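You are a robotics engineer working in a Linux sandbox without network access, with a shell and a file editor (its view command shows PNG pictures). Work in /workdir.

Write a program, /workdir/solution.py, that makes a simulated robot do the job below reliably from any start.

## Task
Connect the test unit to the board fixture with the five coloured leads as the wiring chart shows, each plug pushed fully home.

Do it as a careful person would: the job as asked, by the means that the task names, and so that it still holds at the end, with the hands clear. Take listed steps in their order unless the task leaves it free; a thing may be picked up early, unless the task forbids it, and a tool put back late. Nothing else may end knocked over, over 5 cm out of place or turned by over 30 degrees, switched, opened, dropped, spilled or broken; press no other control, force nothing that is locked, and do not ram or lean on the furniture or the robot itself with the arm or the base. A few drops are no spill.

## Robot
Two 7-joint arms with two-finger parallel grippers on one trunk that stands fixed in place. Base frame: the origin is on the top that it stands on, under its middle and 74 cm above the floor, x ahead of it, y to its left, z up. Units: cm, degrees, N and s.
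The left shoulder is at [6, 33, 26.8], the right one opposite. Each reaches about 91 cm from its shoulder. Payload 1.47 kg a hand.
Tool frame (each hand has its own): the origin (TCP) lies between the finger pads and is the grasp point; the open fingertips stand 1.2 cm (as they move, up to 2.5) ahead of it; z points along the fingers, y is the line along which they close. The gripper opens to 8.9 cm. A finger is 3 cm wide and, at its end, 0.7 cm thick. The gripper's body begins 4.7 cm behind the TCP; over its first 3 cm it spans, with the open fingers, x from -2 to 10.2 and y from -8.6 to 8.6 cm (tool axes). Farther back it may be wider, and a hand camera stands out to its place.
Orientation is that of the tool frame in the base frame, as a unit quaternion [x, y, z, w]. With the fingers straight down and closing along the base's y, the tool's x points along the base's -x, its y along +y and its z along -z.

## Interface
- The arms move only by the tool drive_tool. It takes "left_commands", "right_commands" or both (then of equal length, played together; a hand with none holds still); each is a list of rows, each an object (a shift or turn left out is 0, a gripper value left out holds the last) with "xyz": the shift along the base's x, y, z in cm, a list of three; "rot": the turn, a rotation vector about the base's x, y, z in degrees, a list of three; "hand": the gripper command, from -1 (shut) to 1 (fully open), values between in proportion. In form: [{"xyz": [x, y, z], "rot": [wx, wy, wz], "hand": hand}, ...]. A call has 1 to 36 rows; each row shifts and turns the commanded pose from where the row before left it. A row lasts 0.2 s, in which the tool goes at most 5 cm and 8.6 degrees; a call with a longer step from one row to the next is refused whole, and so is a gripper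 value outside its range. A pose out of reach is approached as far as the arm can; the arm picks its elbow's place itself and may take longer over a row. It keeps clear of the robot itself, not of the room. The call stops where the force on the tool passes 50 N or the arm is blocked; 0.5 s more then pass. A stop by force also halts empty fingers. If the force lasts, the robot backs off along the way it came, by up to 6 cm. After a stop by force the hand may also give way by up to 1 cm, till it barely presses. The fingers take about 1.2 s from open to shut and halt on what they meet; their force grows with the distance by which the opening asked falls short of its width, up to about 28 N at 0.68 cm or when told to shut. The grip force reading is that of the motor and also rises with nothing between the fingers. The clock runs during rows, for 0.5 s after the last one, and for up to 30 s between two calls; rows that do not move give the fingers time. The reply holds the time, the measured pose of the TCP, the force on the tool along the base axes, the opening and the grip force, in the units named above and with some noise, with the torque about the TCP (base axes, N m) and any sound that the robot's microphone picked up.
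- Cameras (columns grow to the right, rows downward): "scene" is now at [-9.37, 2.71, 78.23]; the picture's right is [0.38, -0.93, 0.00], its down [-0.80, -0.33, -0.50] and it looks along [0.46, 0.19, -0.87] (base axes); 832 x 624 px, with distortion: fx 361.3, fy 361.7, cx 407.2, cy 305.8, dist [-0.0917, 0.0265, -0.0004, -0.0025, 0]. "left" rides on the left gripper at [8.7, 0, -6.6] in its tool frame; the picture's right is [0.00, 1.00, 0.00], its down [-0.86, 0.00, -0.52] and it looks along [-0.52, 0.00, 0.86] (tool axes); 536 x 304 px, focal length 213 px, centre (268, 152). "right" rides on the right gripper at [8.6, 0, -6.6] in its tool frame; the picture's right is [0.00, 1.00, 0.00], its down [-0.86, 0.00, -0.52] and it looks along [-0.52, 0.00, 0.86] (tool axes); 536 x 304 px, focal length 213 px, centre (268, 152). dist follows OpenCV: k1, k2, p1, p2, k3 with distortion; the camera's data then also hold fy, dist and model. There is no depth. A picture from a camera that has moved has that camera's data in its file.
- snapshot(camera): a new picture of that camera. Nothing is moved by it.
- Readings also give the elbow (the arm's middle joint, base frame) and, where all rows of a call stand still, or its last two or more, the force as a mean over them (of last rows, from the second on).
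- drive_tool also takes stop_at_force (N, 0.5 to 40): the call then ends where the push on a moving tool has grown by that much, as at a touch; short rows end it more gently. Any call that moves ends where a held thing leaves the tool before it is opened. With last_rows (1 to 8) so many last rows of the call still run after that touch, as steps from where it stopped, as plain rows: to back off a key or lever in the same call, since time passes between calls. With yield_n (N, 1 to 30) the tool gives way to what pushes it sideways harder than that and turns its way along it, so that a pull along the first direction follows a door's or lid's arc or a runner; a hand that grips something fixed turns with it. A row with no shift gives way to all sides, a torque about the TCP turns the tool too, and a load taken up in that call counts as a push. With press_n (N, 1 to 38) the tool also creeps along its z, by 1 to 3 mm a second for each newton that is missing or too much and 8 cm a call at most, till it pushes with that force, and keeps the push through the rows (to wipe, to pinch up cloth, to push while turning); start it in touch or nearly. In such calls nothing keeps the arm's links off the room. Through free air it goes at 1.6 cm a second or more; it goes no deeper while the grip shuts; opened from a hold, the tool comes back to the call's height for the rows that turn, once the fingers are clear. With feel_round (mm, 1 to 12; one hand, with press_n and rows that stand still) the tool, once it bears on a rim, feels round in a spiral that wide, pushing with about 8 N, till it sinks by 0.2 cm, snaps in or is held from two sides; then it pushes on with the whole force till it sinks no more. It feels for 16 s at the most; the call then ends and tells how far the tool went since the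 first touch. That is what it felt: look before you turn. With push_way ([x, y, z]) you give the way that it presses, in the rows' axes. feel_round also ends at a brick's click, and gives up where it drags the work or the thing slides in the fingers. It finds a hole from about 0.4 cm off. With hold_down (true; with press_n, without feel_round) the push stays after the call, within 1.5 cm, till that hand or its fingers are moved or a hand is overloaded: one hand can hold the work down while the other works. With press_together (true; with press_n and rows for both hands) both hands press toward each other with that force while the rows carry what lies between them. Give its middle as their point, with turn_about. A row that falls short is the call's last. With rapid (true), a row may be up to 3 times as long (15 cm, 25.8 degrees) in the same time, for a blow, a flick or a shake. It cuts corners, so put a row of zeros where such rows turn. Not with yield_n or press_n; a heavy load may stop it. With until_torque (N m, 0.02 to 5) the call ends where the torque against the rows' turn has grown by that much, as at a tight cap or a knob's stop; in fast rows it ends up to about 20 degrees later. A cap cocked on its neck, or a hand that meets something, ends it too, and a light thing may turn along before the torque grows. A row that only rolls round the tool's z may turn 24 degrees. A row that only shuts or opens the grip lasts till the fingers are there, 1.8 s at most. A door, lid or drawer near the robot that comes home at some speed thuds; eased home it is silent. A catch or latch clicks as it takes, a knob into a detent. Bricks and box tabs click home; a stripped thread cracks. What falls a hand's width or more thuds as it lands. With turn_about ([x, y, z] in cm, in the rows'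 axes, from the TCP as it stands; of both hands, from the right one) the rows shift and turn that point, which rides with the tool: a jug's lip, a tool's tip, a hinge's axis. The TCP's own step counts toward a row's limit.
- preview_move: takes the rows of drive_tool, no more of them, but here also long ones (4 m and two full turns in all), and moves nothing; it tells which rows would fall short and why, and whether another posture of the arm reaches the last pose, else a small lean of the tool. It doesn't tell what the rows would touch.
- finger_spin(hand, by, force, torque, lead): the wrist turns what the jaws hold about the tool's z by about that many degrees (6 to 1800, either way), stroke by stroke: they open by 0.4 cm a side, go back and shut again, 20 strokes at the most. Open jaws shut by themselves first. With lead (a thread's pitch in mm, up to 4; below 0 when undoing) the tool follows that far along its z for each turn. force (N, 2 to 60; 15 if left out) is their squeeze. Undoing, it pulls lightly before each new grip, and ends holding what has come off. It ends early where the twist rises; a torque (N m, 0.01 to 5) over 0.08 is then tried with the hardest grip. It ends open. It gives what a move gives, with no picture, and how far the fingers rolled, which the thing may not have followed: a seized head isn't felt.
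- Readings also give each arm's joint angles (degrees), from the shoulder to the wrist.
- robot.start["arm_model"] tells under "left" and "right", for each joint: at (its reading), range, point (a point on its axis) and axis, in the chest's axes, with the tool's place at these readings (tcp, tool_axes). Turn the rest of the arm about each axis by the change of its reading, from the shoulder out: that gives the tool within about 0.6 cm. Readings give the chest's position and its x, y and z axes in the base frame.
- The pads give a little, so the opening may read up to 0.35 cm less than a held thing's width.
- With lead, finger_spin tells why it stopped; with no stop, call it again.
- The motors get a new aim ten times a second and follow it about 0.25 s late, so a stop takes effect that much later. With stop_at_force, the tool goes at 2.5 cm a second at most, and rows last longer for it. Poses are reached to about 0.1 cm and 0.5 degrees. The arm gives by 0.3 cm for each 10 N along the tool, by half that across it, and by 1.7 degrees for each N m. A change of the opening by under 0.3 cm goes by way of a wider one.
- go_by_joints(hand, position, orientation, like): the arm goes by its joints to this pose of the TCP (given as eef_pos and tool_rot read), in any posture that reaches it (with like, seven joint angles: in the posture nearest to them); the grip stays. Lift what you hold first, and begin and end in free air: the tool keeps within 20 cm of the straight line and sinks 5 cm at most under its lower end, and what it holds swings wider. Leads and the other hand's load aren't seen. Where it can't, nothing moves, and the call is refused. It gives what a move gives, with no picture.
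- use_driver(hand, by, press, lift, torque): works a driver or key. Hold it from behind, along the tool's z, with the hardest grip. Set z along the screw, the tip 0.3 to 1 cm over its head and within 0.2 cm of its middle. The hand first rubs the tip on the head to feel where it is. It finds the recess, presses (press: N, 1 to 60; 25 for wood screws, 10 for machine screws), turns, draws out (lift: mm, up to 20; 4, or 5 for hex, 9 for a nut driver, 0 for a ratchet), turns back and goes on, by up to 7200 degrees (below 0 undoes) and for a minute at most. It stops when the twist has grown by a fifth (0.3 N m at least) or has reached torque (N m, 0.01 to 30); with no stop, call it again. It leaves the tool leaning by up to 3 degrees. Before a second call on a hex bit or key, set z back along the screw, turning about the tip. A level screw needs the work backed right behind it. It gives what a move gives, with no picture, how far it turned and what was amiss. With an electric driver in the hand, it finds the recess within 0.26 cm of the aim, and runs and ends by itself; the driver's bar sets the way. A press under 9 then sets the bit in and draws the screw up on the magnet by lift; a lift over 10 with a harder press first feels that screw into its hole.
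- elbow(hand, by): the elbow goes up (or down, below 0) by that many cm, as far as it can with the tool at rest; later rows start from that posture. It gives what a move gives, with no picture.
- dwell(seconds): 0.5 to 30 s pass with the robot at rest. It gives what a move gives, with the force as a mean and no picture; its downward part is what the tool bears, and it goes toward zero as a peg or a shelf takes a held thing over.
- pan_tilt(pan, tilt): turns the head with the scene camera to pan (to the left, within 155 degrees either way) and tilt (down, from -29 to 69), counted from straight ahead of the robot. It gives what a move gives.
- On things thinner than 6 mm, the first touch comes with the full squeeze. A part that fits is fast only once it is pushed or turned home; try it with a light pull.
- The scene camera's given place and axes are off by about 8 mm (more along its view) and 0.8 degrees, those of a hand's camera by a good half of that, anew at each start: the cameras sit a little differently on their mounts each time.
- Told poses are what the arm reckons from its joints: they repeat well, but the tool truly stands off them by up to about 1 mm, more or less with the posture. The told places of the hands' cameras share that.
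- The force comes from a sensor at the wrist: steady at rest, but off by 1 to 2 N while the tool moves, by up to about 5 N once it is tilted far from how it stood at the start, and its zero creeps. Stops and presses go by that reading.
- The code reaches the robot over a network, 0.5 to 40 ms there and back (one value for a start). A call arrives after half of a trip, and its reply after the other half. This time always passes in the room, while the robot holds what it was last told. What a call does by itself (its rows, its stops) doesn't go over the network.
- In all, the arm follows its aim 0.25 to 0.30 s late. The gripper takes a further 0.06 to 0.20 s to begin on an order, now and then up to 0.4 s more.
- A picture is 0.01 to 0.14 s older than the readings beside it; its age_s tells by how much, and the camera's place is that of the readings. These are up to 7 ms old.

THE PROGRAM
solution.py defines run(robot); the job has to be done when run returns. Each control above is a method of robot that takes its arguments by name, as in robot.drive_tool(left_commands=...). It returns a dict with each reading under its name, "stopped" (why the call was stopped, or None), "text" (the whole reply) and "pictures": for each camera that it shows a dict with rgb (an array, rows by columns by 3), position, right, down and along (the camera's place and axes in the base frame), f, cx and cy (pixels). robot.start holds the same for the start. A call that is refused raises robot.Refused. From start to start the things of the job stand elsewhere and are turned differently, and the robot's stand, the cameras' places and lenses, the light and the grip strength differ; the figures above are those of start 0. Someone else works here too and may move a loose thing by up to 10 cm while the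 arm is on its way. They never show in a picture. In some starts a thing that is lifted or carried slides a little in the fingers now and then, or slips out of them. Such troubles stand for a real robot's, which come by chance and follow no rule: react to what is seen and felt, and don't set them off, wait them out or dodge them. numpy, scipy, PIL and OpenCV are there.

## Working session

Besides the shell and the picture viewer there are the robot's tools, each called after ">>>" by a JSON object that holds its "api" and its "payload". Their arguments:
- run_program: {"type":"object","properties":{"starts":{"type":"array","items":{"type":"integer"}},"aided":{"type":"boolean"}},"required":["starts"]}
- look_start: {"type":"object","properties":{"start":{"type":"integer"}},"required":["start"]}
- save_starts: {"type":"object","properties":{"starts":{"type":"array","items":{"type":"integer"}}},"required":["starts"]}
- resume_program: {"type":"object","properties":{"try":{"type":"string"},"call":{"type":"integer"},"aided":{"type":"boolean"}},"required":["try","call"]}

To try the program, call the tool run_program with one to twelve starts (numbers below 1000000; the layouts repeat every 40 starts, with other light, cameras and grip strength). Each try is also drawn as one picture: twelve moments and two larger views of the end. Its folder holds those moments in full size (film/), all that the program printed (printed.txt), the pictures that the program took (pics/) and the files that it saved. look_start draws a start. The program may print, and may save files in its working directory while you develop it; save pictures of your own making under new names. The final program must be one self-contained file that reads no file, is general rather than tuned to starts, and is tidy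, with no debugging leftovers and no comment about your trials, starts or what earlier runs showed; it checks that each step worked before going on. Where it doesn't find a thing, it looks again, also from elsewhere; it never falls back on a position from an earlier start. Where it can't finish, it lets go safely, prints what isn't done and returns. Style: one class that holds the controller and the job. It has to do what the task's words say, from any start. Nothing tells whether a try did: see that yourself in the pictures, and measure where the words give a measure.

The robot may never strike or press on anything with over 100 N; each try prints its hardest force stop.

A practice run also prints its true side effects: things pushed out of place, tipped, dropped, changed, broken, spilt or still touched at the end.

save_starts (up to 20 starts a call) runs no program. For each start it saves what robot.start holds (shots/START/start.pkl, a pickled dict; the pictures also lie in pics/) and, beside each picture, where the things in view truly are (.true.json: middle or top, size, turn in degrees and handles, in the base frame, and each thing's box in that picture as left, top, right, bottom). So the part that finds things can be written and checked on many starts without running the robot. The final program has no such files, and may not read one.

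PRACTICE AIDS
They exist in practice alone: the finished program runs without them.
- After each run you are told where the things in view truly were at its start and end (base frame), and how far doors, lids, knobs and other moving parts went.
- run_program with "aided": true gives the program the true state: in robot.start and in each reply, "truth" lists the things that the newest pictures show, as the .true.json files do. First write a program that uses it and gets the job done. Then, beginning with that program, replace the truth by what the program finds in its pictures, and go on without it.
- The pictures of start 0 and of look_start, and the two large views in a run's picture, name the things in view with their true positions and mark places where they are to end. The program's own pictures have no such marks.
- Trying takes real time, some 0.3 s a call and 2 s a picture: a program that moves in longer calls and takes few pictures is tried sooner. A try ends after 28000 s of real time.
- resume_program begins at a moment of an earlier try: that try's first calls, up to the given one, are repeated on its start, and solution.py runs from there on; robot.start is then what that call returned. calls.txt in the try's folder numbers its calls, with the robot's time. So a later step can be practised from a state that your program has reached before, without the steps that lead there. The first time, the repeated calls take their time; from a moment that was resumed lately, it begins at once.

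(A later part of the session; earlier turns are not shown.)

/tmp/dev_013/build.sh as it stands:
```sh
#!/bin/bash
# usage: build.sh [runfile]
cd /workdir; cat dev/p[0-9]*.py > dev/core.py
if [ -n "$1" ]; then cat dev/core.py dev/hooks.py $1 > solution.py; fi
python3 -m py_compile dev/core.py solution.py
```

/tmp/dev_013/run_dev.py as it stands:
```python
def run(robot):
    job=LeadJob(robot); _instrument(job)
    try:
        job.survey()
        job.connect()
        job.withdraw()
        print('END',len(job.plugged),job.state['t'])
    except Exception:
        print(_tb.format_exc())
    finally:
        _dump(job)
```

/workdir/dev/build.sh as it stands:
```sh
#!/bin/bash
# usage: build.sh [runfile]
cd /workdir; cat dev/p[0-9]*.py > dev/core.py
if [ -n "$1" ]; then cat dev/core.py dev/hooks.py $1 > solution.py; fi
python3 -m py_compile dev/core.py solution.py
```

```bash
cd /workdir; sed -n 520,1000p solution.py
```

```text
    spare = [line[0] * slot + line[1] for slot in range(slots.max() - 4, 5) if slot not in slots]
    strokes = project(view, np.array(spare)[:, None] + np.outer(np.linspace(0, BAR_LENGTH, 30), across))
    return [*starts, spare[np.percentile(sample(grey(view), strokes), 80, axis=1).argmin()]], across, upward


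def writing(view, origin, across, upward, xs, ys):
    """The writing on a patch of a plane, cropped and brought to a standard size; None if it is out of the picture."""
    pixels = project(view, plane_grid(origin, across, upward, np.linspace(*xs, 160), np.linspace(*ys, 60)[::-1]))
    if not in_picture(view, pixels).all():
        return None
    patch = sample(grey(view), pixels)
    ink = np.clip(1 - patch / np.percentile(patch, 80, axis=0).clip(np.median(patch)), 0, 1)
    marks, _ = ndimage.label(ink > 0.5 * np.percentile(ink, 99), np.ones((3, 3)))
    middle = np.isin(marks, marks[22:38]) & (marks > 0)
    if not middle.any():
        return None
    crop = ink[ndimage.find_objects(middle.astype(int))[0]]
    crop = cv2.GaussianBlur(cv2.resize(crop, (72, 24), interpolation=cv2.INTER_AREA), (0, 0), 1.5)
    return unit(crop - crop.mean()).ravel()


def chart_entries(view):
    """What the chart says at the two ends of each colour's bar, or None if it can't all be seen."""
    sheet = chart_rows(view)
    if sheet is None:
        return None
    starts, across, upward = sheet
    entries = [[writing(view, start, across, upward, span, (-0.35, 0.65)) for start in starts]
               for span in ((-1.5, -0.3), (BAR_LENGTH + 0.25, BAR_LENGTH + 3.36))]
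    return None if any(entry is None for column in entries for entry in column) else np.array(entries)


def socket_labels(view, row):
    """What is written over each socket of a row, or None if it can't all be seen."""
    labels = [writing(view, place, direction(row[3]), UP, (-1.88, 1.88), (1.15, 3.7)) for place in socket_places(row)]
    return None if any(label is None for label in labels) else np.array(labels)


def pair_up(likeness):
    """The best socket for each colour, and by how much that pairing beats the next best."""
    totals = sorted(((likeness[range(5), order].sum(), order) for order in itertools.permutations(range(5))), reverse=True)
    return totals[0][1], totals[0][0] - totals[1][0]


class LeadJob:
    """Finds the sockets, reads the chart, and plugs in the leads one end at a time."""

    def __init__(self, robot):
        self.robot = robot
        self.state = robot.start
        self.model = {hand: {key: np.array(value, float) for key, value in robot.start["arm_model"][hand].items()}
                      for hand in HANDS}
        self.chest = np.array(robot.start["chest position"])
        self.aim = {}
        for hand in HANDS:
            self.take_aim(hand)
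        self.mount = {hand: np.zeros(7) for hand in HANDS}
        self.sightings = {hand: [] for hand in HANDS}
        self.rows = {}
        self.origin, self.yaw = np.zeros(3), 0.0
        self.wiring = {}
        self.plugged, self.in_doubt = set(), False
        self.loose, self.layers = [], None
        self.misses, self.pulls, self.phantoms = [], [], []
        self.faults = collections.Counter()

    # ------------------------------------------------------------ frames

    def world(self, u, n, z):
        return self.origin + u * direction(self.yaw) + n * direction(self.yaw - 90) + z * UP

    def bench(self, points):
        return (points - self.origin) @ np.stack([direction(self.yaw), direction(self.yaw - 90), UP], axis=1)

    def facing(self, u, n, z, swing=0.0, pitch=0.0):
        """A tool pose, given in bench coordinates, that looks at the socket faces."""
        return np.r_[self.world(u, n, z), self.yaw + 90 + swing, pitch, 0.0]

    def home(self, hand):
        return self.facing(-21 if hand == "right" else 21, 18.5, 24)

    # ------------------------------------------------------------ motion

    def tool(self, hand):
        return np.array(self.state[hand + "_eef_pos"]), Rotation.from_quat(self.state[hand + "_tool_rot"]).as_matrix()

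    def take_aim(self, hand):
        """Take the measured pose for the commanded one, its heading wound as the wrist joint is."""
        place, axes = self.tool(hand)
        wrist = self.state[hand + "_joint angles"][6] * np.sign(self.model[hand]["axis"][0][2])
        self.aim[hand] = tool_pose(place, axes, self.neutral_heading(hand, place) - wrist)

    def neutral_heading(self, hand, place):
        return bearing(place - self.chest - self.model[hand]["point"][0]) + 180

    def posture(self, hand, pose):
        return arm_posture(self.model[hand], pose[:3] - self.chest, tool_axes(pose))

    def rows_through(self, hand, poses, step, angle):
        """Rows that lead through the poses in straight lines."""
        rows, last = [], self.aim[hand]
        for pose in poses:
            pose = np.array(pose, float)
            neutral = self.neutral_heading(hand, pose[:3])
            pose[3] = neutral + wrap(pose[3] - neutral)
            change = pose - last
            count = int(np.ceil(max(np.linalg.norm(change[:3]) / step, np.abs(change[3:]).sum() / angle, 1e-6)))
            for between in np.linspace(last, pose, count + 1)[1:]:
                rows.append({"xyz": (between - last)[:3].tolist(),
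                             "rot": turn_between(tool_axes(last), tool_axes(between)).tolist()})
                last = between
        return rows

    def reaches(self, hand, *poses):
        rows = self.rows_through(hand, poses, 30, 45)
        return "every row is in reach" in self.robot.preview_move(**{hand + "_commands": rows})["text"]

    def drive(self, hand, rows, **options):
        self.state = self.robot.drive_tool(**{hand + "_commands": rows}, **options)
        self.take_aim(hand)
        self.in_doubt |= self.heard("pop")

    def heard(self, sound):
        return any(line.startswith("heard") and sound in line for line in self.state["text"].splitlines())

    def move(self, hand, *poses, opening=None, step=4.5, rest=1, **options):
        """Drive through the poses. True if the tool was not stopped and arrived."""
        rows = self.rows_through(hand, poses, step, 8.3)
        if opening is not None:
            rows[0]["hand"] = 2 * opening / FULL_OPENING - 1
        rows += [{}] * rest
        for first in range(0, len(rows), 36):
            self.drive(hand, rows[first:first + 36], **options)
            if self.state["stopped"]:
                return False
        return self.is_at(hand, poses[-1])

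    def is_at(self, hand, pose):
        return np.linalg.norm(self.aim[hand][:3] - pose[:3]) < 0.7

    def grip(self, hand, opening):
        """Open or shut the fingers where they stand. Returns the opening that they reach."""
        self.move(hand, self.aim[hand], opening=opening, rest=2)
        return self.state[hand + "_opening"]

    def go_home(self, hand):
        """Lift the empty hand clear of everything and take it, in its plain posture, to where it overlooks the bench."""
        home = self.home(hand)
        if self.is_at(hand, home):
            return
        if self.aim[hand][2] < 16:
            above = raised(self.aim[hand], max(self.aim[hand][2], 10.5))
            self.move(hand, above, self.way_out(above, 17), rest=0)
        arrived = self.move(hand, home, opening=FULL_OPENING)
        if not arrived or abs(self.state[hand + "_joint angles"][2]) > 18:
            self.settle(hand, home)

    def way_out(self, pose, height=CARRY_HEIGHT):
        """The pose lifted to a height and moved clear of the boxes' faces."""
        out = raised(pose, height)
        out[:3] += max(8 - self.bench(out[:3])[1], 0) * direction(self.yaw - 90)
        return out

    def withdraw(self):
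        for hand in sorted(HANDS, key=lambda hand: self.aim[hand][2]):
            self.go_home(hand)

    def make_room(self, hand):
        """Take the other hand out of this one's way."""
        other, parked = ("left", self.facing(36, 16, 28)) if hand == "right" else ("right", self.facing(-27, 42, 28))
        if not self.is_at(other, parked):
            self.withdraw()
            self.move(other, parked, rest=0)

    def settle(self, hand, pose):
        """Go to a pose in free air and bring the arm into its plain posture there."""
        joints = self.posture(hand, pose)
        if joints is not None:
            try:
                self.state = self.robot.go_by_joints(
                    hand=hand, position=pose[:3].tolist(), like=joints.tolist(),
                    orientation=Rotation.from_matrix(tool_axes(pose)).as_quat().tolist())
                self.take_aim(hand)
            except self.robot.Refused:
                pass
        return self.is_at(hand, pose) or self.move(hand, pose)

    def look(self, camera):
        picture = self.robot.snapshot(camera=camera)["pictures"][camera]
        view = corrected(picture, self.mount.get(camera, np.zeros(7)))
        if camera in HANDS:
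            view.update(tool=self.tool(camera), opening=self.state[camera + "_opening"])
        return view

    # ------------------------------------------------------------ finding the boxes

    def find_bench(self):
        """Place the bench frame roughly, from the bundle of leads that lies along the boxes."""
        line = lead_line(corrected(self.robot.start["pictures"]["scene"], np.zeros(7)))
        for pan, tilt in ((0, 60), (30, 55), (-30, 55), (10, 45)):
            if line is not None:
                break
            self.state = self.robot.pan_tilt(pan=pan, tilt=tilt)
            line = lead_line(self.look("scene"))
        if line is None:
            raise RuntimeError("the leads are nowhere to be seen")
        self.yaw = line[1]
        self.origin = line[0] - 17 * direction(self.yaw - 90)

    def find_boxes(self):
        """Look for the two rows of sockets and lay the bench frame through them."""
        for u, n, z, swing in ((-8, 24, 28, 0), (-8, 16, 28, 0), (-12, 30, 30, 0), (-20, 22, 30, -25), (-4, 22, 22, 15)):
            self.settle("right", self.facing(u, n, z, swing, 12))
            view = self.look("right")
            for guess in (0, -6, 6):
                rows = find_rows(view, self.world(0, guess, SOCKET_HEIGHT), self.yaw)[:2]
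                if len(rows) == 2:
                    rows.sort(key=lambda row: self.bench(row[:3])[0])
                    self.rows = {hand: np.array(rows) for hand in HANDS}
                    self.lay_frame(rows)
                    return
        raise RuntimeError("the sockets are nowhere to be seen")

    def lay_frame(self, rows):
        self.origin = (rows[0][:3] + rows[1][:3]) / 2 * [1, 1, 0]
        self.yaw = bearing(rows[1][:3] - rows[0][:3])

    def sight_sockets(self, hand, view, reach):
        """Note where the sockets show in a picture and refit the hand's camera to all such notes."""
        seen = []
        for box, row in enumerate(self.rows[hand]):
            for socket, place in enumerate(socket_places(row)):
                if np.linalg.norm(place - view["at"]) < 50 and in_picture(view, project(view, place), 10):
                    pixel = socket_pixel(view, place, row[3], reach)
                    if pixel is not None:
                        seen.append((box, socket, pixel))
        if len(seen) < 2:
            return 0
        self.sightings[hand].append((view["told"], *(np.array(column) for column in zip(*seen))))
        self.mount[hand], self.rows[hand] = adjust(self.sightings[hand], self.mount[hand], self.rows[hand])
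        return len(seen)

    def calibrate(self, hand):
        """View the nearer box's sockets from several sides. Returns the readings of its labels."""
        box = HANDS.index(hand)
        middle = self.bench(self.rows[hand][box][:3])[0]
        inward = 1 if hand == "right" else -1
        self.sight_sockets(hand, self.look(hand), 1.6)
        pictures = []
        for u, n, z, swing, pitch in ((0, 5, 12, 0, 35), (-4, 5, 14, -35 * inward, 15), (6, 5, 14, 35 * inward, 15),
                                      (0, 4, 12, 0, 0)):
            if self.move(hand, self.facing(middle + inward * u, n, z, swing, pitch), rest=2):
                view = self.look(hand)
                if self.sight_sockets(hand, view, 1.4):
                    pictures.append(view["told"])
        self.go_home(hand)
        labels = [socket_labels(corrected(picture, self.mount[hand]), self.rows[hand][box]) for picture in pictures]
        labels = [reading for reading in labels if reading is not None]
        if not labels:
            raise RuntimeError("the sockets' labels can't be read")
        return labels

    def read_chart(self, labels):
        """Find each lead's two sockets by matching what the chart says with the boxes' labels."""
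        for pose in ((30, 4, 27, -15, 48), (26, 8, 28, -5, 45), (24, 6, 30, -35, 46), (34, 10, 28, -15, 40),
                     (20, 14, 30, -20, 42), (36, 0, 30, -30, 45)):
            self.move("left", self.facing(*pose), rest=2)
            entries = chart_entries(self.look("left"))
            if entries is None:
                continue
            sockets, margins = zip(*(pair_up(np.max([column @ reading.T for reading in readings], axis=0))
                                     for column, readings in zip(entries, labels)))
            if min(margins) > 0.25:
                self.wiring = dict(zip(COLOURS, zip(*sockets)))
                return
        raise RuntimeError("the wiring chart can't be read")

    def survey(self):
        """Find the sockets, measure them with both hands' cameras, and read the chart."""
        self.find_bench()
        self.find_boxes()
        self.move("right", self.home("right"))
        high = self.aim["left"].copy()
        high[2] = max(high[2], 42)
        self.move("left", high)
        self.settle("left", self.home("left") + [0, 0, 16, 0, 0, 0])
        self.move("left", self.home("left"), rest=2)
        labels = [self.calibrate("right")]
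        self.rows["left"] = self.rows["right"].copy()
        labels.append(self.calibrate("left"))
        self.lay_frame([self.rows["right"][0], self.rows["left"][1]])
        self.read_chart(labels)

    # ------------------------------------------------------------ seeing the leads

    def map_points(self, height):
        return plane_grid(self.world(0, 0, height), direction(self.yaw), direction(self.yaw - 90), MAP_U, MAP_N)

    def on_open_bench(self, points):
        """Which points are clear of the boxes and of the robot's own feet."""
        local = self.bench(points)
        clear = (np.abs(local[..., 0]) > self.box_reach()) | (local[..., 1] > -0.4)
        return clear & (local[..., 1] < BENCH_EDGE) & (self.foot_distance(points) > FOOT_RADIUS + 0.7)

    def foot_distance(self, points):
        """How far points are from the nearest of the head's mast and the two arms' bases."""
        feet = [np.zeros(3)] + [self.model[hand]["point"][0] for hand in HANDS]
        return np.min([np.linalg.norm((points - foot - self.chest)[..., :2], axis=-1) for foot in feet], axis=0)

    def box_reach(self):
        return self.bench(self.rows["left"][1][:3])[0] + BOX_HALF_WIDTH

    def study(self, view, distance):
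        """Add to a hand camera's view where it sees past the fingers and where each lead's colour shows."""
        view["free"] = ~finger_mask(view)
        points = self.map_points(0)[::4, ::4]
        pixels = project(view, points)
        local = self.bench(points)
        plain = in_picture(view, pixels) & (local[..., 1] > 1) & (local[..., 1] < 24) & self.on_open_bench(points)
        plain &= sample(view["free"].astype(np.float32), pixels) > 0.99
        colours = sample(view["rgb"], pixels)[plain] if plain.sum() > 30 else view["rgb"][view["free"]]
        view["cover"] = coverage(view["rgb"], np.median(colours, axis=0), view["focal"][0] / distance)
        return view

    def lead_map(self, view, height):
        """The view's colours on a level grid over the bench, and which cells it sees."""
        points = self.map_points(height)
        pixels = project(view, points)
        seen = in_picture(view, pixels, 1) & self.on_open_bench(points)
        seen &= sample(view["free"].astype(np.float32), pixels) > 0.99
        return np.array([sample(layer, pixels) * seen for layer in view["cover"]]), seen

    def find_plugs(self, view, colours):
        """The plugs of these colours that a view shows lying on the bench."""
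        layers, _ = self.lead_map(view, BODY_HALF)
        points = self.map_points(BODY_HALF)
        plugs = []
        for colour in colours:
            solid = (layers[COLOURS.index(colour)] > 0.5).astype(np.uint8)
            bulk = cv2.GaussianBlur(solid.astype(np.float32), (0, 0), 0.65 / MAP_STEP)
            peaks = np.argwhere((bulk > 0.47) & (bulk == ndimage.maximum_filter(bulk, int(3 / MAP_STEP))))
            for i, j in sorted(peaks.tolist(), key=lambda peak: -bulk[tuple(peak)])[:4]:
                near = np.linalg.norm(points - points[i, j], axis=2)
                tail = points[(solid > 0) & (near > 2.3) & (near < 4.0)]
                ways = [bearing(points[i, j] - spot) for spot in tail]
                headings = [max(ways, key=lambda way: np.sum(np.abs(wrap(np.array(ways) - way)) < 15))] if ways else []
                plug = fit_lying(view, colour, points[i, j], headings or [self.yaw])
                if plug["overlap"] < 0.82:
                    plug = fit_lying(view, colour, points[i, j], plug["heading"] + np.arange(0, 360, 60))
                if plug["overlap"] > 0.55:
                    plugs.append(plug)
        return plugs

    def on_map(self, layer, points):
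        local = self.bench(points)
        cells = [(local[..., 1] - MAP_N[0]) / MAP_STEP, (local[..., 0] - MAP_U[0]) / MAP_STEP]
        return ndimage.map_coordinates(layer, np.reshape(cells, (2, -1)), order=1, mode="nearest").reshape(local.shape[:-1])

    def room(self, colour):
        """A map of the distance to the nearest lead of any other colour."""
        others = np.delete(self.layers, COLOURS.index(colour), axis=0).max(axis=0)
        return ndimage.distance_transform_edt(cv2.GaussianBlur(others, (0, 0), 0.8) < 0.35) * MAP_STEP

    def socket(self, hand, colour, box):
        """The mouth of a lead's socket in a box, as this hand has measured it, and the way into it."""
        row = self.rows[hand][box]
        return socket_places(row)[self.wiring[colour][box]], direction(row[3] + 90)

    def seated_pixels(self, view, colour, box):
        """Pixels along the plug that sits in a socket."""
        mouth, inward = self.socket(HANDS[box], colour, box)
        return project(view, mouth - np.outer(np.linspace(1.0, 3.0, 12), inward))

    def standing_out(self, view, colour, box):
        """How far a plug stands out from being home in its socket, or None if the view shows no plug there."""
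        mouth, inward = self.socket(HANDS[box], colour, box)
        axes = plug_axes(bearing(inward))
        gap, overlap = fit_outline([view], colour, lambda x: (mouth - inward * (BODY_LENGTH / 2 + x[0]), axes),
                                   [0.0], np.ones(1))
        return gap[0] if overlap > 0.55 and -0.5 < gap[0] < PIN_LENGTH else None

    def note_leads(self, view, candidates):
        """Add what a view shows to the map of the leads and to the list of possible plugs."""
        layers, seen = self.lead_map(view, CABLE_RADIUS)
        distance = np.where(seen, np.linalg.norm(self.map_points(0) - view["at"], axis=2), np.inf)
        self.layers = np.where(distance < self.map_range, layers, self.layers).astype(np.float32)
        self.map_range = np.minimum(distance, self.map_range)
        for plug in self.find_plugs(view, [colour for colour in COLOURS if self.free_ends(colour)]):
            pixel = project(view, plug["at"])
            seated = [self.seated_pixels(view, colour, box) for colour, box in self.plugged if colour == plug["colour"]]
            if in_picture(view, pixel, 18) and all(np.linalg.norm(line - pixel, axis=1).min() > 12 for line in seated):
                plug["merit"] = plug["overlap"] - 0.008 * np.linalg.norm(plug["at"] - view["at"])
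                plug["hidden"] = overlaid(view, plug)
                candidates.append(plug)

    def free_ends(self, colour):
        return [box for box in (0, 1) if (colour, box) not in self.plugged]

    def sort_plugs(self, candidates):
        """Keep the best candidates, one for each end that is not plugged in, and give each its box."""
        self.loose = []
        for colour in COLOURS:
            boxes, kept = self.free_ends(colour), []
            taken = [place for shade, place in self.phantoms if shade == colour]
            for plug in sorted(candidates, key=lambda plug: -plug["merit"]):
                if plug["colour"] == colour and all(np.linalg.norm(plug["at"] - place) > 3.5 for place in taken):
                    kept.append(plug)
                    taken.append(plug["at"])
            kept = sorted(kept[:len(boxes)], key=lambda plug: self.bench(plug["at"])[0])
            if len(kept) == 1 and self.bench(kept[0]["at"])[0] > 0:
                boxes.reverse()
            self.loose += [dict(plug, box=box) for plug, box in zip(kept, boxes)]
        return len(self.loose) + len(self.plugged) == 2 * len(COLOURS)

    def take_stock(self):
        """Look over the bench for the loose plugs and the cables."""
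        self.withdraw()
        views = [self.study(self.look(hand), 33) for hand in HANDS]
        self.layers = np.zeros((len(COLOURS), len(MAP_N), len(MAP_U)), np.float32)
        self.map_range = np.full(self.layers.shape[1:], np.inf)
        candidates = []
        for view in views:
            self.note_leads(view, candidates)
        for hand, u, n, z, swing in (("right", -16, 10, 18, 0), ("left", 16, 10, 18, 0),
                                     ("right", -28, 12, 22, 40), ("left", 34, 8, 22, -20)):
            if self.sort_plugs(candidates):
                return
            self.move(hand, self.facing(u, n, z, swing), rest=2)
            self.note_leads(self.study(self.look(hand), z + 9), candidates)
            self.go_home(hand)
        if not self.sort_plugs(candidates):
            self.phantoms, self.in_doubt = [], True

    # ------------------------------------------------------------ planning

    def clearance(self, pose, but=None):
        """How far the hand stays from the boxes, the robot's feet and the plugs, bar one that it is after."""
        points = pose[:3] + HAND_POINTS @ tool_axes(pose).T
        local = self.bench(points)
        gaps = [self.foot_distance(points) - np.where(points[:, 2] < BOX_HEIGHT, FOOT_RADIUS, FOOT_RADIUS - 2)]
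        for box, hand in enumerate(HANDS):
            u = self.bench(self.rows[hand][box][:3])[0]
            left, right = u - BOX_HALF_WIDTH, u + BOX_HALF_WIDTH
            gaps.append(block_distance(local, (left, -BOX_DEPTH, -9), (right, 0, BOX_HEIGHT)))
        gaps.append(block_distance(local, (left + 3, -BOX_DEPTH, -9), (right - 3, -1.5, BOARD_HEIGHT)))
        for colour, box in self.plugged:
            u = self.bench(self.socket(HANDS[box], colour, box)[0])[0]
            gaps.append(block_distance(local, (u - BODY_HALF, 0, -9), (u + BODY_HALF, 5.5, SOCKET_HEIGHT + BODY_HALF)))
        for plug in self.loose:
            if but is None or (plug["colour"], plug["box"]) != (but["colour"], but["box"]):
                own = (points - plug["at"]) @ plug_axes(plug["heading"])
                gaps.append(block_distance(own, (-2.3, -0.5, -9), (2.6, 0.5, BODY_HALF)))
        return np.min(gaps)

    def fits(self, hand, pose, but=None):
        """Whether the hand can come down along its fingers to a pose."""
        way_down = [pose, raised(pose, pose[2] + 3), raised(pose, HOVER_HEIGHT)]
        return (all(self.clearance(step, but) > 0.15 for step in way_down)
                and all(self.posture(hand, step) is not None for step in (pose, raised(pose, HOVER_HEIGHT + 4))))

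    def lowered(self, pose, room, gap):
        """The pose moved along the fingers until their tips are a gap above the bench, and above any other cable."""
        axes = tool_axes(pose)
        tips = pose[:3] + TIP_POINTS @ axes.T
        floor = np.where(self.on_map(room, tips) < 0.2, 2 * CABLE_RADIUS + 0.07, gap)
        return raised(pose, pose[2] + (floor - tips[:, 2]).max())

    def plug_grasp(self, plug, room, style):
        """The pose that grasps a plug in a style (flip, pitch, roll), or None if the hand has no room for it."""
        flip, pitch, roll = style
        pose = np.r_[plug["at"], plug["heading"] + flip, pitch, roll]
        pose[:3] += tool_axes(pose) @ [0 if flip else GRASP_SETBACK, 0, -2.2]
        pose = self.lowered(pose, room, 0.05 if roll else 0.18)
        depth = (plug["at"] - pose[:3]) @ tool_axes(pose)[:, 2]
        return pose if depth < TIP_AHEAD + 0.16 and self.clearance(pose, plug) > 0.15 else None

    def plugging_hand(self, plug):
        """The hand nearer to the plug's box; after every third failure the other one takes its turn."""
        return HANDS[(plug["box"] + self.faults[plug["colour"], plug["box"]] // 3) % 2]

    def grasps(self, plug):
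```

```bash
cd /workdir; sed -n 1000,1500p solution.py
```

```text
    def grasps(self, plug):
        """The best few ways to grasp a plug, as (hand, style, pose)."""
        room = self.room(plug["colour"])
        first = self.plugging_hand(plug)
        found = []
        for flip, pitch, roll in itertools.product((0, 180), (0, 14, -12), (0, 8, -8, 13, -13, 18, -18)):
            pose = self.plug_grasp(plug, room, (flip, pitch, roll))
            if pose is not None:
                penalty = (abs(roll) + abs(pitch)) / 5 + 8 * (flip > 0 or pitch < 0)
                found += [(penalty + 8 * (hand != first), hand, (flip, pitch, roll), pose) for hand in HANDS]
        ranked = [grasp[1:] for grasp in sorted(found, key=lambda grasp: grasp[0])]
        return list(itertools.islice((grasp for grasp in ranked if self.fits(grasp[0], grasp[2], plug)), 8))

    def anchor(self, colour, box):
        """Where a lead's cable is free to bend once it is plugged into a box."""
        mouth, inward = self.socket(HANDS[box], colour, box)
        return (mouth - 7 * inward) * [1, 1, 0]

    def other_end(self, plug):
        """Where the lead's other end is, if that is known, and whether it is plugged in."""
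        if (plug["colour"], 1 - plug["box"]) in self.plugged:
            return self.anchor(plug["colour"], 1 - plug["box"]), True
        others = [other["at"] for other in self.loose if other["colour"] == plug["colour"] and other["box"] != plug["box"]]
        return (others[0] if others else None), False

    def setbacks(self, plug):
        return noted(self.misses + self.pulls, plug)

    def urgency(self, plug):
        """Low for a plug that later leads would bury and whose plugging in spoils nothing for the others."""
        u, n, _ = self.bench(plug["at"])
        cost = n + max(abs(u) - 20, 0)
        anchor = self.anchor(plug["colour"], plug["box"])
        end, fixed = self.other_end(plug)
        if end is not None and not fixed:
            dragged = trailed(end, anchor, LEAD_LENGTH - 7)
            pull = np.linalg.norm((dragged - end)[:2])
            cost += 0.4 * pull + 12 * (pull > 2 and self.bench(dragged)[1] < 8)
        onward = self.world(0, 14, 0) if end is None else end
        mouth = self.socket(HANDS[plug["box"]], plug["colour"], plug["box"])[0] * [1, 1, 0]
        hanging = np.r_[np.linspace(mouth, anchor, 6), np.linspace(anchor, anchor + 12 * unit(onward - anchor), 8)]
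        for other in self.loose:
            cost += 25 * (other is not plug and np.linalg.norm(hanging - other["at"], axis=1).min() < 4.5)
        return cost + 6 * self.setbacks(plug) + 3 * self.faults[plug["colour"], plug["box"]] + 15 * plug["hidden"]

    def open_ground(self, points, room):
        """How good places are for a plug to lie: clear of other leads, of the boxes and of the bench's edge."""
        u, n, _ = np.moveaxis(self.bench(points), -1, 0)
        inside = np.minimum.reduce([n - 13, BENCH_EDGE - 8 - n, 34 - np.abs(u), self.foot_distance(points) - 19])
        return np.minimum(self.on_map(room, points), 2.6) + 0.6 * np.minimum(inside, 0)

    def cable_grasps(self, plug):
        """Places to pinch a plug's cable, nearest to the plug first, as (hand, pose)."""
        own = self.layers[COLOURS.index(plug["colour"])]
        ridge = cv2.GaussianBlur(own, (0, 0), 0.25 / MAP_STEP)
        points = self.map_points(CABLE_RADIUS)
        strand = points[own > 0.4]
        crest = (ridge > 0.25) & (ridge == ndimage.maximum_filter(ridge, (7, 1))) | \
                (ridge > 0.25) & (ridge == ndimage.maximum_filter(ridge, (1, 7)))
        room = self.room(plug["colour"])
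        end, fixed = self.other_end(plug)
        last = -np.inf
        for spot in sorted(points[crest], key=lambda spot: np.linalg.norm(spot - plug["at"])):
            distance = np.linalg.norm(spot - plug["at"])
            near = strand[np.linalg.norm(strand - spot, axis=1) < 2.0]
            if distance < max(5 + 2 * max(noted(self.pulls, plug) - 1, 0), last + 0.7) or len(near) < 25 or self.on_map(room, spot) < 1.3:
                continue
            if end is not None and np.linalg.norm(spot - end) < (8 if fixed else 5):
                continue
            _, spread, ways = np.linalg.svd(near - near.mean(axis=0), full_matrices=False)
            if spread[0] < 0.95 * np.sqrt(len(near)) or spread[1] > 0.25 * spread[0]:
                continue
            last = distance
            hands = HANDS if self.bench(spot)[0] < -4 else HANDS[::-1]
            for hand, flip in itertools.product(hands, (0, 180)):
                pose = self.lowered(np.r_[near.mean(axis=0), bearing(ways[0]) + flip, 0, 0], room, 0.0)
                if pose[2] < TIP_AHEAD + 0.1 and self.fits(hand, pose):
                    yield hand, pose

    # ------------------------------------------------------------ handling

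    def hover(self, hand, pose):
        """Bring the hand over a grasp. Returns what its camera shows there, or None."""
        above = raised(pose, HOVER_HEIGHT)
        if self.move(hand, raised(pose, HOVER_HEIGHT + 4), above, opening=GRASP_OPENING, rest=2):
            return self.study(self.look(hand), HOVER_HEIGHT + 8)
        return None

    def come_down(self, hand, pose):
        """Lower the hand to a pose by feel. Returns how far above it the hand stopped."""
        near = raised(pose, pose[2] + 1.8)
        if self.move(hand, raised(pose, np.clip(self.aim[hand][2], near[2], CARRY_HEIGHT)), near, step=2.0, rest=0):
            self.move(hand, pose, step=0.2, stop_at_force=4)
        return self.tool(hand)[0][2] - pose[2]

    def holds(self, hand):
        return abs(self.state[hand + "_opening"] - 2 * BODY_HALF) < 0.2

    def let_go(self, hand):
        self.grip(hand, GRASP_OPENING)

    def look_closely(self, hand, plug, pose):
        """The plug as it shows from right above its grasp, though it may have been moved, or None."""
        view = self.hover(hand, pose)
        if view is None:
            return None
        layers, visible = self.lead_map(view, CABLE_RADIUS)
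        self.layers = np.where(visible, layers, self.layers).astype(np.float32)
        seen = fit_lying(view, plug["colour"], plug["at"], [plug["heading"], plug["heading"] + 180])
        if seen["overlap"] < 0.65:
            nearby = [other for other in self.find_plugs(view, [plug["colour"]])
                      if np.linalg.norm(other["at"] - plug["at"]) < 13]
            seen = max(nearby + [seen], key=lambda other: other["overlap"])
        if seen["overlap"] < 0.5:
            self.phantoms.append((plug["colour"], plug["at"]))
            return None
        return dict(plug, **seen, hidden=overlaid(view, seen))

    def line_up(self, plug):
        """Bring a hand over a plug. Returns the hand, the plug as seen from there, the grasp's style and its pose."""
        for _ in range(3):
            for hand, style, pose in self.grasps(plug):
                self.make_room(hand)
                if self.reaches(hand, raised(pose, HOVER_HEIGHT + 4), pose, self.way_out(pose)):
                    break
            else:
                return None
            seen = self.look_closely(hand, plug, pose)
            if seen is None or seen["hidden"] > 0.12 + 0.15 * self.setbacks(plug):
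                return None
            pose = self.plug_grasp(seen, self.room(plug["colour"]), style)
            if (pose is not None and np.linalg.norm(seen["at"] - plug["at"]) < 2
                    and abs(wrap(seen["heading"] - plug["heading"])) < 20):
                return hand, seen, style, pose
            plug = seen
        return None

    def pick_up(self, hand, plug, style, pose):
        """Grasp a plug, and nothing else, and lift it. Returns its middle in the tool frame, or None."""
        self.come_down(hand, pose)
        place, axes = self.tool(hand)
        if (plug["at"] - place) @ axes[:, 2] > TIP_AHEAD + 0.3:
            return None
        self.grip(hand, 0)
        place, axes = self.tool(hand)
        roll = np.radians(abs(style[2]))
        middle = (plug["at"] + UP * BODY_HALF * (np.cos(roll) + np.sin(roll) - 1) - place) @ axes * [1, 0, 1]
        view = self.study(self.look(hand), 9)
        caught = overlaid(view, dict(plug, at=place + axes @ middle, heading=self.aim[hand][3] + style[0]))
        if not self.holds(hand) or caught > 0.3 + 0.06 * self.setbacks(plug):
            self.let_go(hand)
            return None
        clear = raised(self.aim[hand], self.aim[hand][2] + 1.0)
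        back = clear - np.r_[1.5 * direction(plug["heading"]), 0, 0, 0]
        if self.clearance(back, plug) < 0:
            back = clear
        if self.carry(hand, clear, back, raised(back, CARRY_HEIGHT)):
            return middle
        self.come_down(hand, pose)
        self.let_go(hand)
        return None

    def carry(self, hand, *poses):
        """Take the held plug through the poses. False if its cable snags or it slips out."""
        return self.move(hand, *poses, step=1.5, rest=0, stop_at_force=SNAG_FORCE) and self.holds(hand)

    def holding(self, middle, place, heading, pitch):
        """The tool pose that holds a plug level, with its middle at a place."""
        pose = np.r_[place, heading, pitch, 0.0]
        pose[:3] -= tool_axes(pose) @ middle
        return pose

    def socket_path(self, hand, plug, middle, pitch):
        """The poses on the way to the plug's socket; the last one has the plug home."""
        mouth, inward = self.socket(hand, plug["colour"], plug["box"])
        poses = [self.holding(middle, mouth + SAG * UP - inward * (BODY_LENGTH / 2 + out), bearing(inward), pitch)
                 for out in (6.5, PIN_LENGTH + 1.8, PIN_LENGTH + 1.2, 0)]
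        poses[0][2] = poses[1][2] = CARRY_HEIGHT
        return poses

    def press(self, hand, inward, rows, **options):
        """Push the held plug toward its socket while the rows run. True if it snaps in."""
        self.drive(hand, rows, press_n=PUSH_FORCE, push_way=inward.tolist(), **options)
        return self.heard("snap")

    def rock(self, hand, mouth, inward, pitches):
        """Pitch the hand about the socket's mouth, pushing, until a plug that is held askew lines up and snaps in."""
        axis = np.cross(inward, UP)
        for goal in pitches:
            while abs(goal - self.aim[hand][4]) > 2:
                step = 3 * np.sign(goal - self.aim[hand][4])
                before = self.aim[hand][4]
                if self.press(hand, inward, [{"rot": (axis * step / 2).tolist()}] * 2 + [{}],
                              turn_about=(mouth - self.aim[hand][:3]).tolist()):
                    return True
                if abs(self.state[hand + "_wrist_force"][2]) > 20 or (self.aim[hand][4] - before) / step < 0.3:
                    break
        return False

    def push_home(self, hand, plug, path):
        """Feel the held plug into its socket and push until it snaps in; failing that, draw it out again."""
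        mouth, inward = self.socket(hand, plug["colour"], plug["box"])
        snapped = self.press(hand, inward, [{}] * 5, feel_round=7)
        off = self.aim[hand][:3] - path[-1][:3]
        if not snapped and -off @ inward < PIN_LENGTH - 0.4:
            pitch = path[-1][4]
            snapped = self.rock(hand, mouth, inward, (pitch + 20, pitch - 8)[::1 if off[2] > -0.05 else -1])
        if snapped and self.holds(hand):
            return True
        out = self.aim[hand].copy()
        out[:3] += inward * ((path[1][:3] - out[:3]) @ inward)
        self.move(hand, out, step=0.4)
        self.carry(hand, path[1], path[0])
        return False

    def plug_in(self, hand, plug, path):
        """Carry the held plug to its socket and push it home. True if it snapped in there."""
        if not (self.carry(hand, self.way_out(self.aim[hand]), *path[:2]) and self.carry(hand, path[2])):
            return False
        return self.push_home(hand, plug, path)

    def put_down(self, hand, plug, middle, style):
        """Lay the held plug on an open piece of bench, trailing its cable; if that snags, wherever it has got to."""
        room = self.room(plug["colour"])
        end, fixed = self.other_end(plug)
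        spots = self.map_points(BODY_HALF)[::8, ::8].reshape(-1, 3)
        away = spots - (self.world(0, 14, 0) if end is None else end)
        span = np.linalg.norm(away[:, :2], axis=1)
        ways = away * [1, 1, 0] / (span[:, None] + 1e-6)
        merit = np.min([self.open_ground(spots + ways * along, room) for along in (-4, -2, 0, 2)], axis=0)
        merit -= 0.04 * np.abs(self.bench(spots)[:, 0] - (22 if plug["box"] else -22))
        merit -= 0.05 * np.maximum(LEAD_LENGTH - 14 - span, 0)
        merit -= (1.0 if fixed else 0.1) * np.maximum(span - (LEAD_LENGTH - (9 if fixed else 2)), 0)
        out = self.way_out(self.aim[hand])
        for index in np.argsort(-merit)[:800:8]:
            pose = self.holding(middle, spots[index], bearing(ways[index]) + style[0], style[1])
            if self.fits(hand, pose, plug) and self.reaches(hand, out, raised(pose, CARRY_HEIGHT), pose):
                if self.carry(hand, out, raised(pose, CARRY_HEIGHT)):
                    self.come_down(hand, pose)
                    return
                break
        for here in (self.aim[hand], out):
            pose = self.holding(middle, here[:3] * [1, 1, 0] + UP * BODY_HALF, here[3], style[1])
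            if self.clearance(pose, plug) > 0:
                break
        self.come_down(hand, pose)

    def finish_with(self, hand, plug, middle, style, seated):
        """Let go of a plug that is home and rise clear of the box; lay any other plug down."""
        if not seated and self.grip(hand, 0) > CABLE_RADIUS:
            self.put_down(hand, plug, middle, style)
        self.let_go(hand)
        if seated:
            self.plugged.add((plug["colour"], plug["box"]))
            back = self.aim[hand] + np.r_[0.8 * direction(self.yaw - 90) + 0.5 * UP, 0, 0, 0]
            self.move(hand, back, back + np.r_[4 * UP, 0, 0, 0], step=1.0, rest=0)

    def handle(self, plug, insert=True):
        """Pick a plug up and plug it in, or lay it in the open if that can't be done from this grasp."""
        ready = self.line_up(plug)
        middle = None if ready is None else self.pick_up(*ready)
        if middle is None:
            self.misses.append((plug["colour"], plug["at"]))
            return
        hand, plug, style, _ = ready
        seated = False
        if insert and hand == self.plugging_hand(plug) and style[0] == 0 and style[1] >= 0:
            path = self.socket_path(hand, plug, middle, style[1])
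            seated = self.reaches(hand, self.way_out(self.aim[hand]), *path) and self.plug_in(hand, plug, path)
        self.faults[plug["colour"], plug["box"]] += not seated
        self.finish_with(hand, plug, middle, style, seated)

    def reseat(self, plug, gap):
        """Grasp a plug that stands out of its socket by a gap and push it home."""
        hand = HANDS[plug["box"]]
        middle = np.array([-GRASP_SETBACK, 0, 2.2])
        path = self.socket_path(hand, plug, middle, 0)
        pose = path[-1] - np.r_[gap * direction(path[-1][3]) + SAG * UP, 0, 0, 0]
        self.make_room(hand)
        if self.move(hand, raised(pose, HOVER_HEIGHT), opening=GRASP_OPENING) and self.come_down(hand, pose) < 0.5:
            self.grip(hand, 0)
            self.finish_with(hand, plug, middle, (0, 0, 0), self.holds(hand) and self.push_home(hand, plug, path))

    def pull_goal(self, hand, plug, pose):
        """Where to take a pinched cable so that the plug follows it toward open bench, or None.

        The cable is stiff: drawn along its length it pushes its other half ahead of it, so it is mostly
        taken sideways, as if the lead swung about its other end.
        """
        length = np.linalg.norm((pose[:3] - plug["at"])[:2])
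        along = unit((pose[:3] - plug["at"]) * [1, 1, 0])
        across = np.cross(UP, along)
        follows = np.clip(1.3 - length / 20, 0.15, 0.9)
        room = self.room(plug["colour"])
        end, fixed = self.other_end(plug)
        n = self.bench(pose[:3])[1]
        options = []
        for back, aside in itertools.product((0, 2.5, 5, 8), (0, 3, -3, 6, -6, 9, -9)):
            swing = np.clip(-np.degrees(aside / max(LEAD_LENGTH - length, 1)), -20, 20)
            goal = pose + np.r_[back * along + aside * across + 1.5 * UP, swing, 0, 0]
            landing = plug["at"] + back * along + follows * aside * across
            slack = np.inf if not fixed else LEAD_LENGTH - 8 - length - np.linalg.norm((goal[:3] - end)[:2])
            if back + abs(aside) > 4 and min(n, 8) <= self.bench(goal[:3])[1] <= max(n, 19):
                merit = np.mean([self.open_ground(landing + step * along, room) for step in (-1.5, 0, 1.5)])
                options.append((merit - 0.15 * back - 0.02 * abs(aside) + min(slack, 0), goal))
        ranked = sorted(options, key=lambda option: -option[0])[:8]
        return next((goal for _, goal in ranked if self.fits(hand, goal)), None)

    def pull_free(self, plug):
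        """Pinch the cable of a plug that can't be grasped and draw the plug out. False if there is no way to."""
        if noted(self.pulls, plug) >= MOST_PULLS:
            return False
        for hand, pose in itertools.islice(self.cable_grasps(plug), 12):
            goal = self.pull_goal(hand, plug, pose)
            if goal is None:
                continue
            self.make_room(hand)
            if self.reaches(hand, raised(pose, HOVER_HEIGHT + 4), pose, goal):
                break
        else:
            return False
        self.pulls.append((plug["colour"], plug["at"]))
        if self.pinch_cable(hand, plug["colour"], pose):
            height = pose[2] + np.clip(0.55 * np.linalg.norm((pose[:3] - plug["at"])[:2]), 3, 9)
            if self.move(hand, raised(self.aim[hand], height), raised(goal, height), step=0.5, rest=0, stop_at_force=8):
                self.move(hand, goal, step=0.5, stop_at_force=8)
        self.let_go(hand)
        return True

    def pinch_cable(self, hand, colour, pose):
        """Look at a cable from above a pose, come down on it and shut the fingers. True if they hold a cable."""
        view = self.hover(hand, pose)
        if view is None:
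            return False
        own = self.lead_map(view, CABLE_RADIUS)[0][COLOURS.index(colour)]
        strand = self.map_points(pose[2])[own > 0.5]
        strand = strand[np.linalg.norm(strand - pose[:3], axis=1) < 2.0]
        if len(strand) < 15:
            return False
        pose = np.r_[strand.mean(axis=0), pose[3:]]
        return self.clearance(pose) > 0 and self.come_down(hand, pose) < 0.2 and 0.05 < self.grip(hand, 0) < 0.6

    def roll_aside(self, plugs):
        """Part plugs that lie too close to be grasped: roll one over, under the shut fingertips, toward open bench."""
        options = []
        for plug, side in itertools.product(plugs, (90, -90)):
            way = direction(plug["heading"] + side)
            now, then = self.open_ground(plug["at"] + np.outer((0, 2), way), self.room(plug["colour"]))
            if self.bench(plug["at"] + 4 * way)[1] < BENCH_EDGE and self.setbacks(plug) < 4 * MOST_PULLS:
                options += [(then - now - 0.5 * self.setbacks(plug) - 0.1 * (hand != HANDS[plug["box"]]), hand, plug, way,
                             np.r_[plug["at"] + 0.3 * way + (BODY_HALF + TIP_AHEAD + 0.3) * UP, bearing(way) + flip, 0, 0])
                            for hand in HANDS for flip in (180, 0)]
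        for _, hand, plug, way, pose in sorted(options, key=lambda option: -option[0]):
            stroke = np.r_[4 * way, 0, 0, 0]
            if self.fits(hand, pose) and self.fits(hand, pose + stroke):
                self.make_room(hand)
                if self.reaches(hand, raised(pose, HOVER_HEIGHT + 4), pose, pose + stroke):
                    break
        else:
            return False
        self.pulls.append((plug["colour"], plug["at"]))
        seen = self.look_closely(hand, plug, pose)
        if seen is not None and np.linalg.norm(seen["at"] - plug["at"]) < 1:
            pose[:3] += seen["at"] - plug["at"]
            self.grip(hand, 0)
            if 0.5 < self.come_down(hand, raised(pose, pose[2] - 1.2)) < 1.8:
                pressed = raised(self.aim[hand], self.aim[hand][2] - 0.3)
                self.move(hand, pressed, pressed + stroke, step=0.5, rest=0)
            self.move(hand, raised(self.aim[hand], CARRY_HEIGHT), opening=GRASP_OPENING)
        return True

    # ------------------------------------------------------------ the job

    def inspect(self):
        """Look closely at all the sockets, note which plugs are home, and push in any that stands out."""
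        gaps = {}
        for box, hand in enumerate(HANDS):
            self.withdraw()
            self.move(hand, self.facing(self.bench(self.rows[hand][box][:3])[0], 3, 15), rest=2)
            view = self.study(self.look(hand), 20)
            gaps.update({(colour, box): self.standing_out(view, colour, box) for colour in COLOURS})
        self.plugged = {end for end, gap in gaps.items() if gap is not None and gap < 0.35}
        self.in_doubt = False
        for (colour, box), gap in gaps.items():
            if gap is not None and (colour, box) not in self.plugged:
                self.reseat({"colour": colour, "box": box}, gap)
                self.in_doubt = True

    def move_other_end(self, plug, beyond):
        """Lay a lead's other plug in the open, unless it lies beyond this distance from the boxes. True if tried."""
        for other in self.loose:
            if (other is not plug and other["colour"] == plug["colour"] and other["graspable"]
                    and self.bench(other["at"])[1] < beyond and self.setbacks(other) < 2):
                self.handle(other, insert=False)
                return True
        return False

    def next_step(self):
        """Do the most useful thing for the leads as they lie now. False if there is nothing to be done."""
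        self.loose.sort(key=self.urgency)
        ready, stuck = [], []
        for plug in self.loose:
            plug["graspable"] = bool(self.grasps(plug))
            (ready if plug["graspable"] and noted(self.misses, plug) <= noted(self.pulls, plug) else stuck).append(plug)
        for plug in stuck:
            u, n, _ = self.bench(plug["at"])
            cornered = n < 9 and abs(u) < self.box_reach() + 3
            if cornered and (self.pull_free(plug) or not plug["graspable"] and self.move_other_end(plug, 9)):
                return True
        if not ready and any(self.pull_free(plug) for plug in stuck):
            return True
        for plug in ready + stuck:
            if plug["graspable"] and self.setbacks(plug) < 3 * MOST_PULLS:
                self.handle(plug)
                return True
        return any(self.move_other_end(plug, BENCH_EDGE) for plug in stuck) or self.roll_aside(stuck)

    def connect(self):
        """Plug in end after end, until a close look shows all of them home."""
        idle = 0
        for _ in range(MOST_STEPS):
            if self.in_doubt or len(self.plugged) == 2 * len(COLOURS):
                self.inspect()
            if len(self.plugged) < 2 * len(COLOURS):
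                self.take_stock()
                idle = 0 if self.next_step() else idle + 1
            elif not self.in_doubt:
                return
            if idle == 3:
                return

    def stand_clear(self):
        """Set down whatever a hand still holds, and take both hands up and away."""
        for hand in HANDS:
            if self.state[hand + "_opening"] < GRASP_OPENING - 0.4:
                self.come_down(hand, raised(self.aim[hand], TIP_AHEAD + 0.3))
                self.let_go(hand)
        if self.rows:
            self.withdraw()

    def run(self):
        try:
            self.survey()
            self.connect()
        except Exception as trouble:
            print("Stopped:", trouble)
        self.stand_clear()
        undone = [f"the {colour} lead to the {BOXES[box]}" for colour in COLOURS for box in self.free_ends(colour)]
        print("Not connected: " + ", ".join(undone) if undone else "All five leads are connected as the chart shows.")


def run(robot):
    LeadJob(robot).run()
```

```bash
cd /workdir; cp solution.py dev/final_v1.py; dev/build.sh dev/run_dev.py; tail -30 solution.py; cat dev/hooks.py | head -120
```

```text
def _instrument(job):
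    mv=job.move
    def move(hand,*poses,**kw):
        ok=mv(hand,*poses,**kw); s=job.state
        p,R=job.tool(hand); e=p-np.array(poses[-1])[:3]
        snd=[x for x in s['text'].split('\n') if 'heard' in x]
        print(f"  [{s['t']:.1f}] {hand[0]} ->{np.round(job.bench(p),2)} h{wrap(job.aim[hand][3]-job.yaw-90):.0f} e{np.round(e,2)} F{s.get(hand+'_mean force',s[hand+'_wrist_force'])} o{s[hand+'_opening']} q{np.round(s[hand+'_joint angles']).astype(int)} {'' if ok else 'NOT-ARRIVED'} {(s['stopped'] or '')[:90]} {snd or ''}")
        return ok
    job.move=move
    job._views=[]
    lk=job.look
    def look(c):
        v=lk(c); job._views.append(dict(cam=c,told=v['told'],t=job.state['t'],tool=job.tool(c) if c in HANDS else None,opening=job.state.get(c+'_opening'),mount=job.mount.get(c),tag=_tb.extract_stack()[-2].name))
        return v
    job.look=look
def _dump(job):
    vs=[]
    for v in job._views:
        t=dict(v['told']); t['png']=cv2.imencode('.png',t.pop('rgb'))[1]; vs.append(dict(v,told=t))
    keep={k:getattr(job,k,None) for k in ('mount','rows','origin','yaw','model','chest','wiring','plugged')}
    _pk.dump(dict(keep,views=vs),open('dump.pkl','wb'))
def run(robot):
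    job=LeadJob(robot); _instrument(job)
    try:
        job.run()
        print('END',len(job.plugged),job.state['t'])
    except Exception:
        print(_tb.format_exc())
    finally:
        _dump(job)


# ---- dev hooks
import pickle as _pk, time as _time, traceback as _tb
_log=open('log.txt','w',buffering=1) if __name__!='solution_check' else None
import builtins as _b
def print(*a,**k): _b.print(*a,file=_log,**k)
def _instrument(job):
    mv=job.move
    def move(hand,*poses,**kw):
        ok=mv(hand,*poses,**kw); s=job.state
        p,R=job.tool(hand); e=p-np.array(poses[-1])[:3]
        snd=[x for x in s['text'].split('\n') if 'heard' in x]
        print(f"  [{s['t']:.1f}] {hand[0]} ->{np.round(job.bench(p),2)} h{wrap(job.aim[hand][3]-job.yaw-90):.0f} e{np.round(e,2)} F{s.get(hand+'_mean force',s[hand+'_wrist_force'])} o{s[hand+'_opening']} q{np.round(s[hand+'_joint angles']).astype(int)} {'' if ok else 'NOT-ARRIVED'} {(s['stopped'] or '')[:90]} {snd or ''}")
        return ok
    job.move=move
    job._views=[]
    lk=job.look
    def look(c):
        v=lk(c); job._views.append(dict(cam=c,told=v['told'],t=job.state['t'],tool=job.tool(c) if c in HANDS else None,opening=job.state.get(c+'_opening'),mount=job.mount.get(c),tag=_tb.extract_stack()[-2].name))
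        return v
    job.look=look
def _dump(job):
    vs=[]
    for v in job._views:
        t=dict(v['told']); t['png']=cv2.imencode('.png',t.pop('rgb'))[1]; vs.append(dict(v,told=t))
    keep={k:getattr(job,k,None) for k in ('mount','rows','origin','yaw','model','chest','wiring','plugged')}
    _pk.dump(dict(keep,views=vs),open('dump.pkl','wb'))
```

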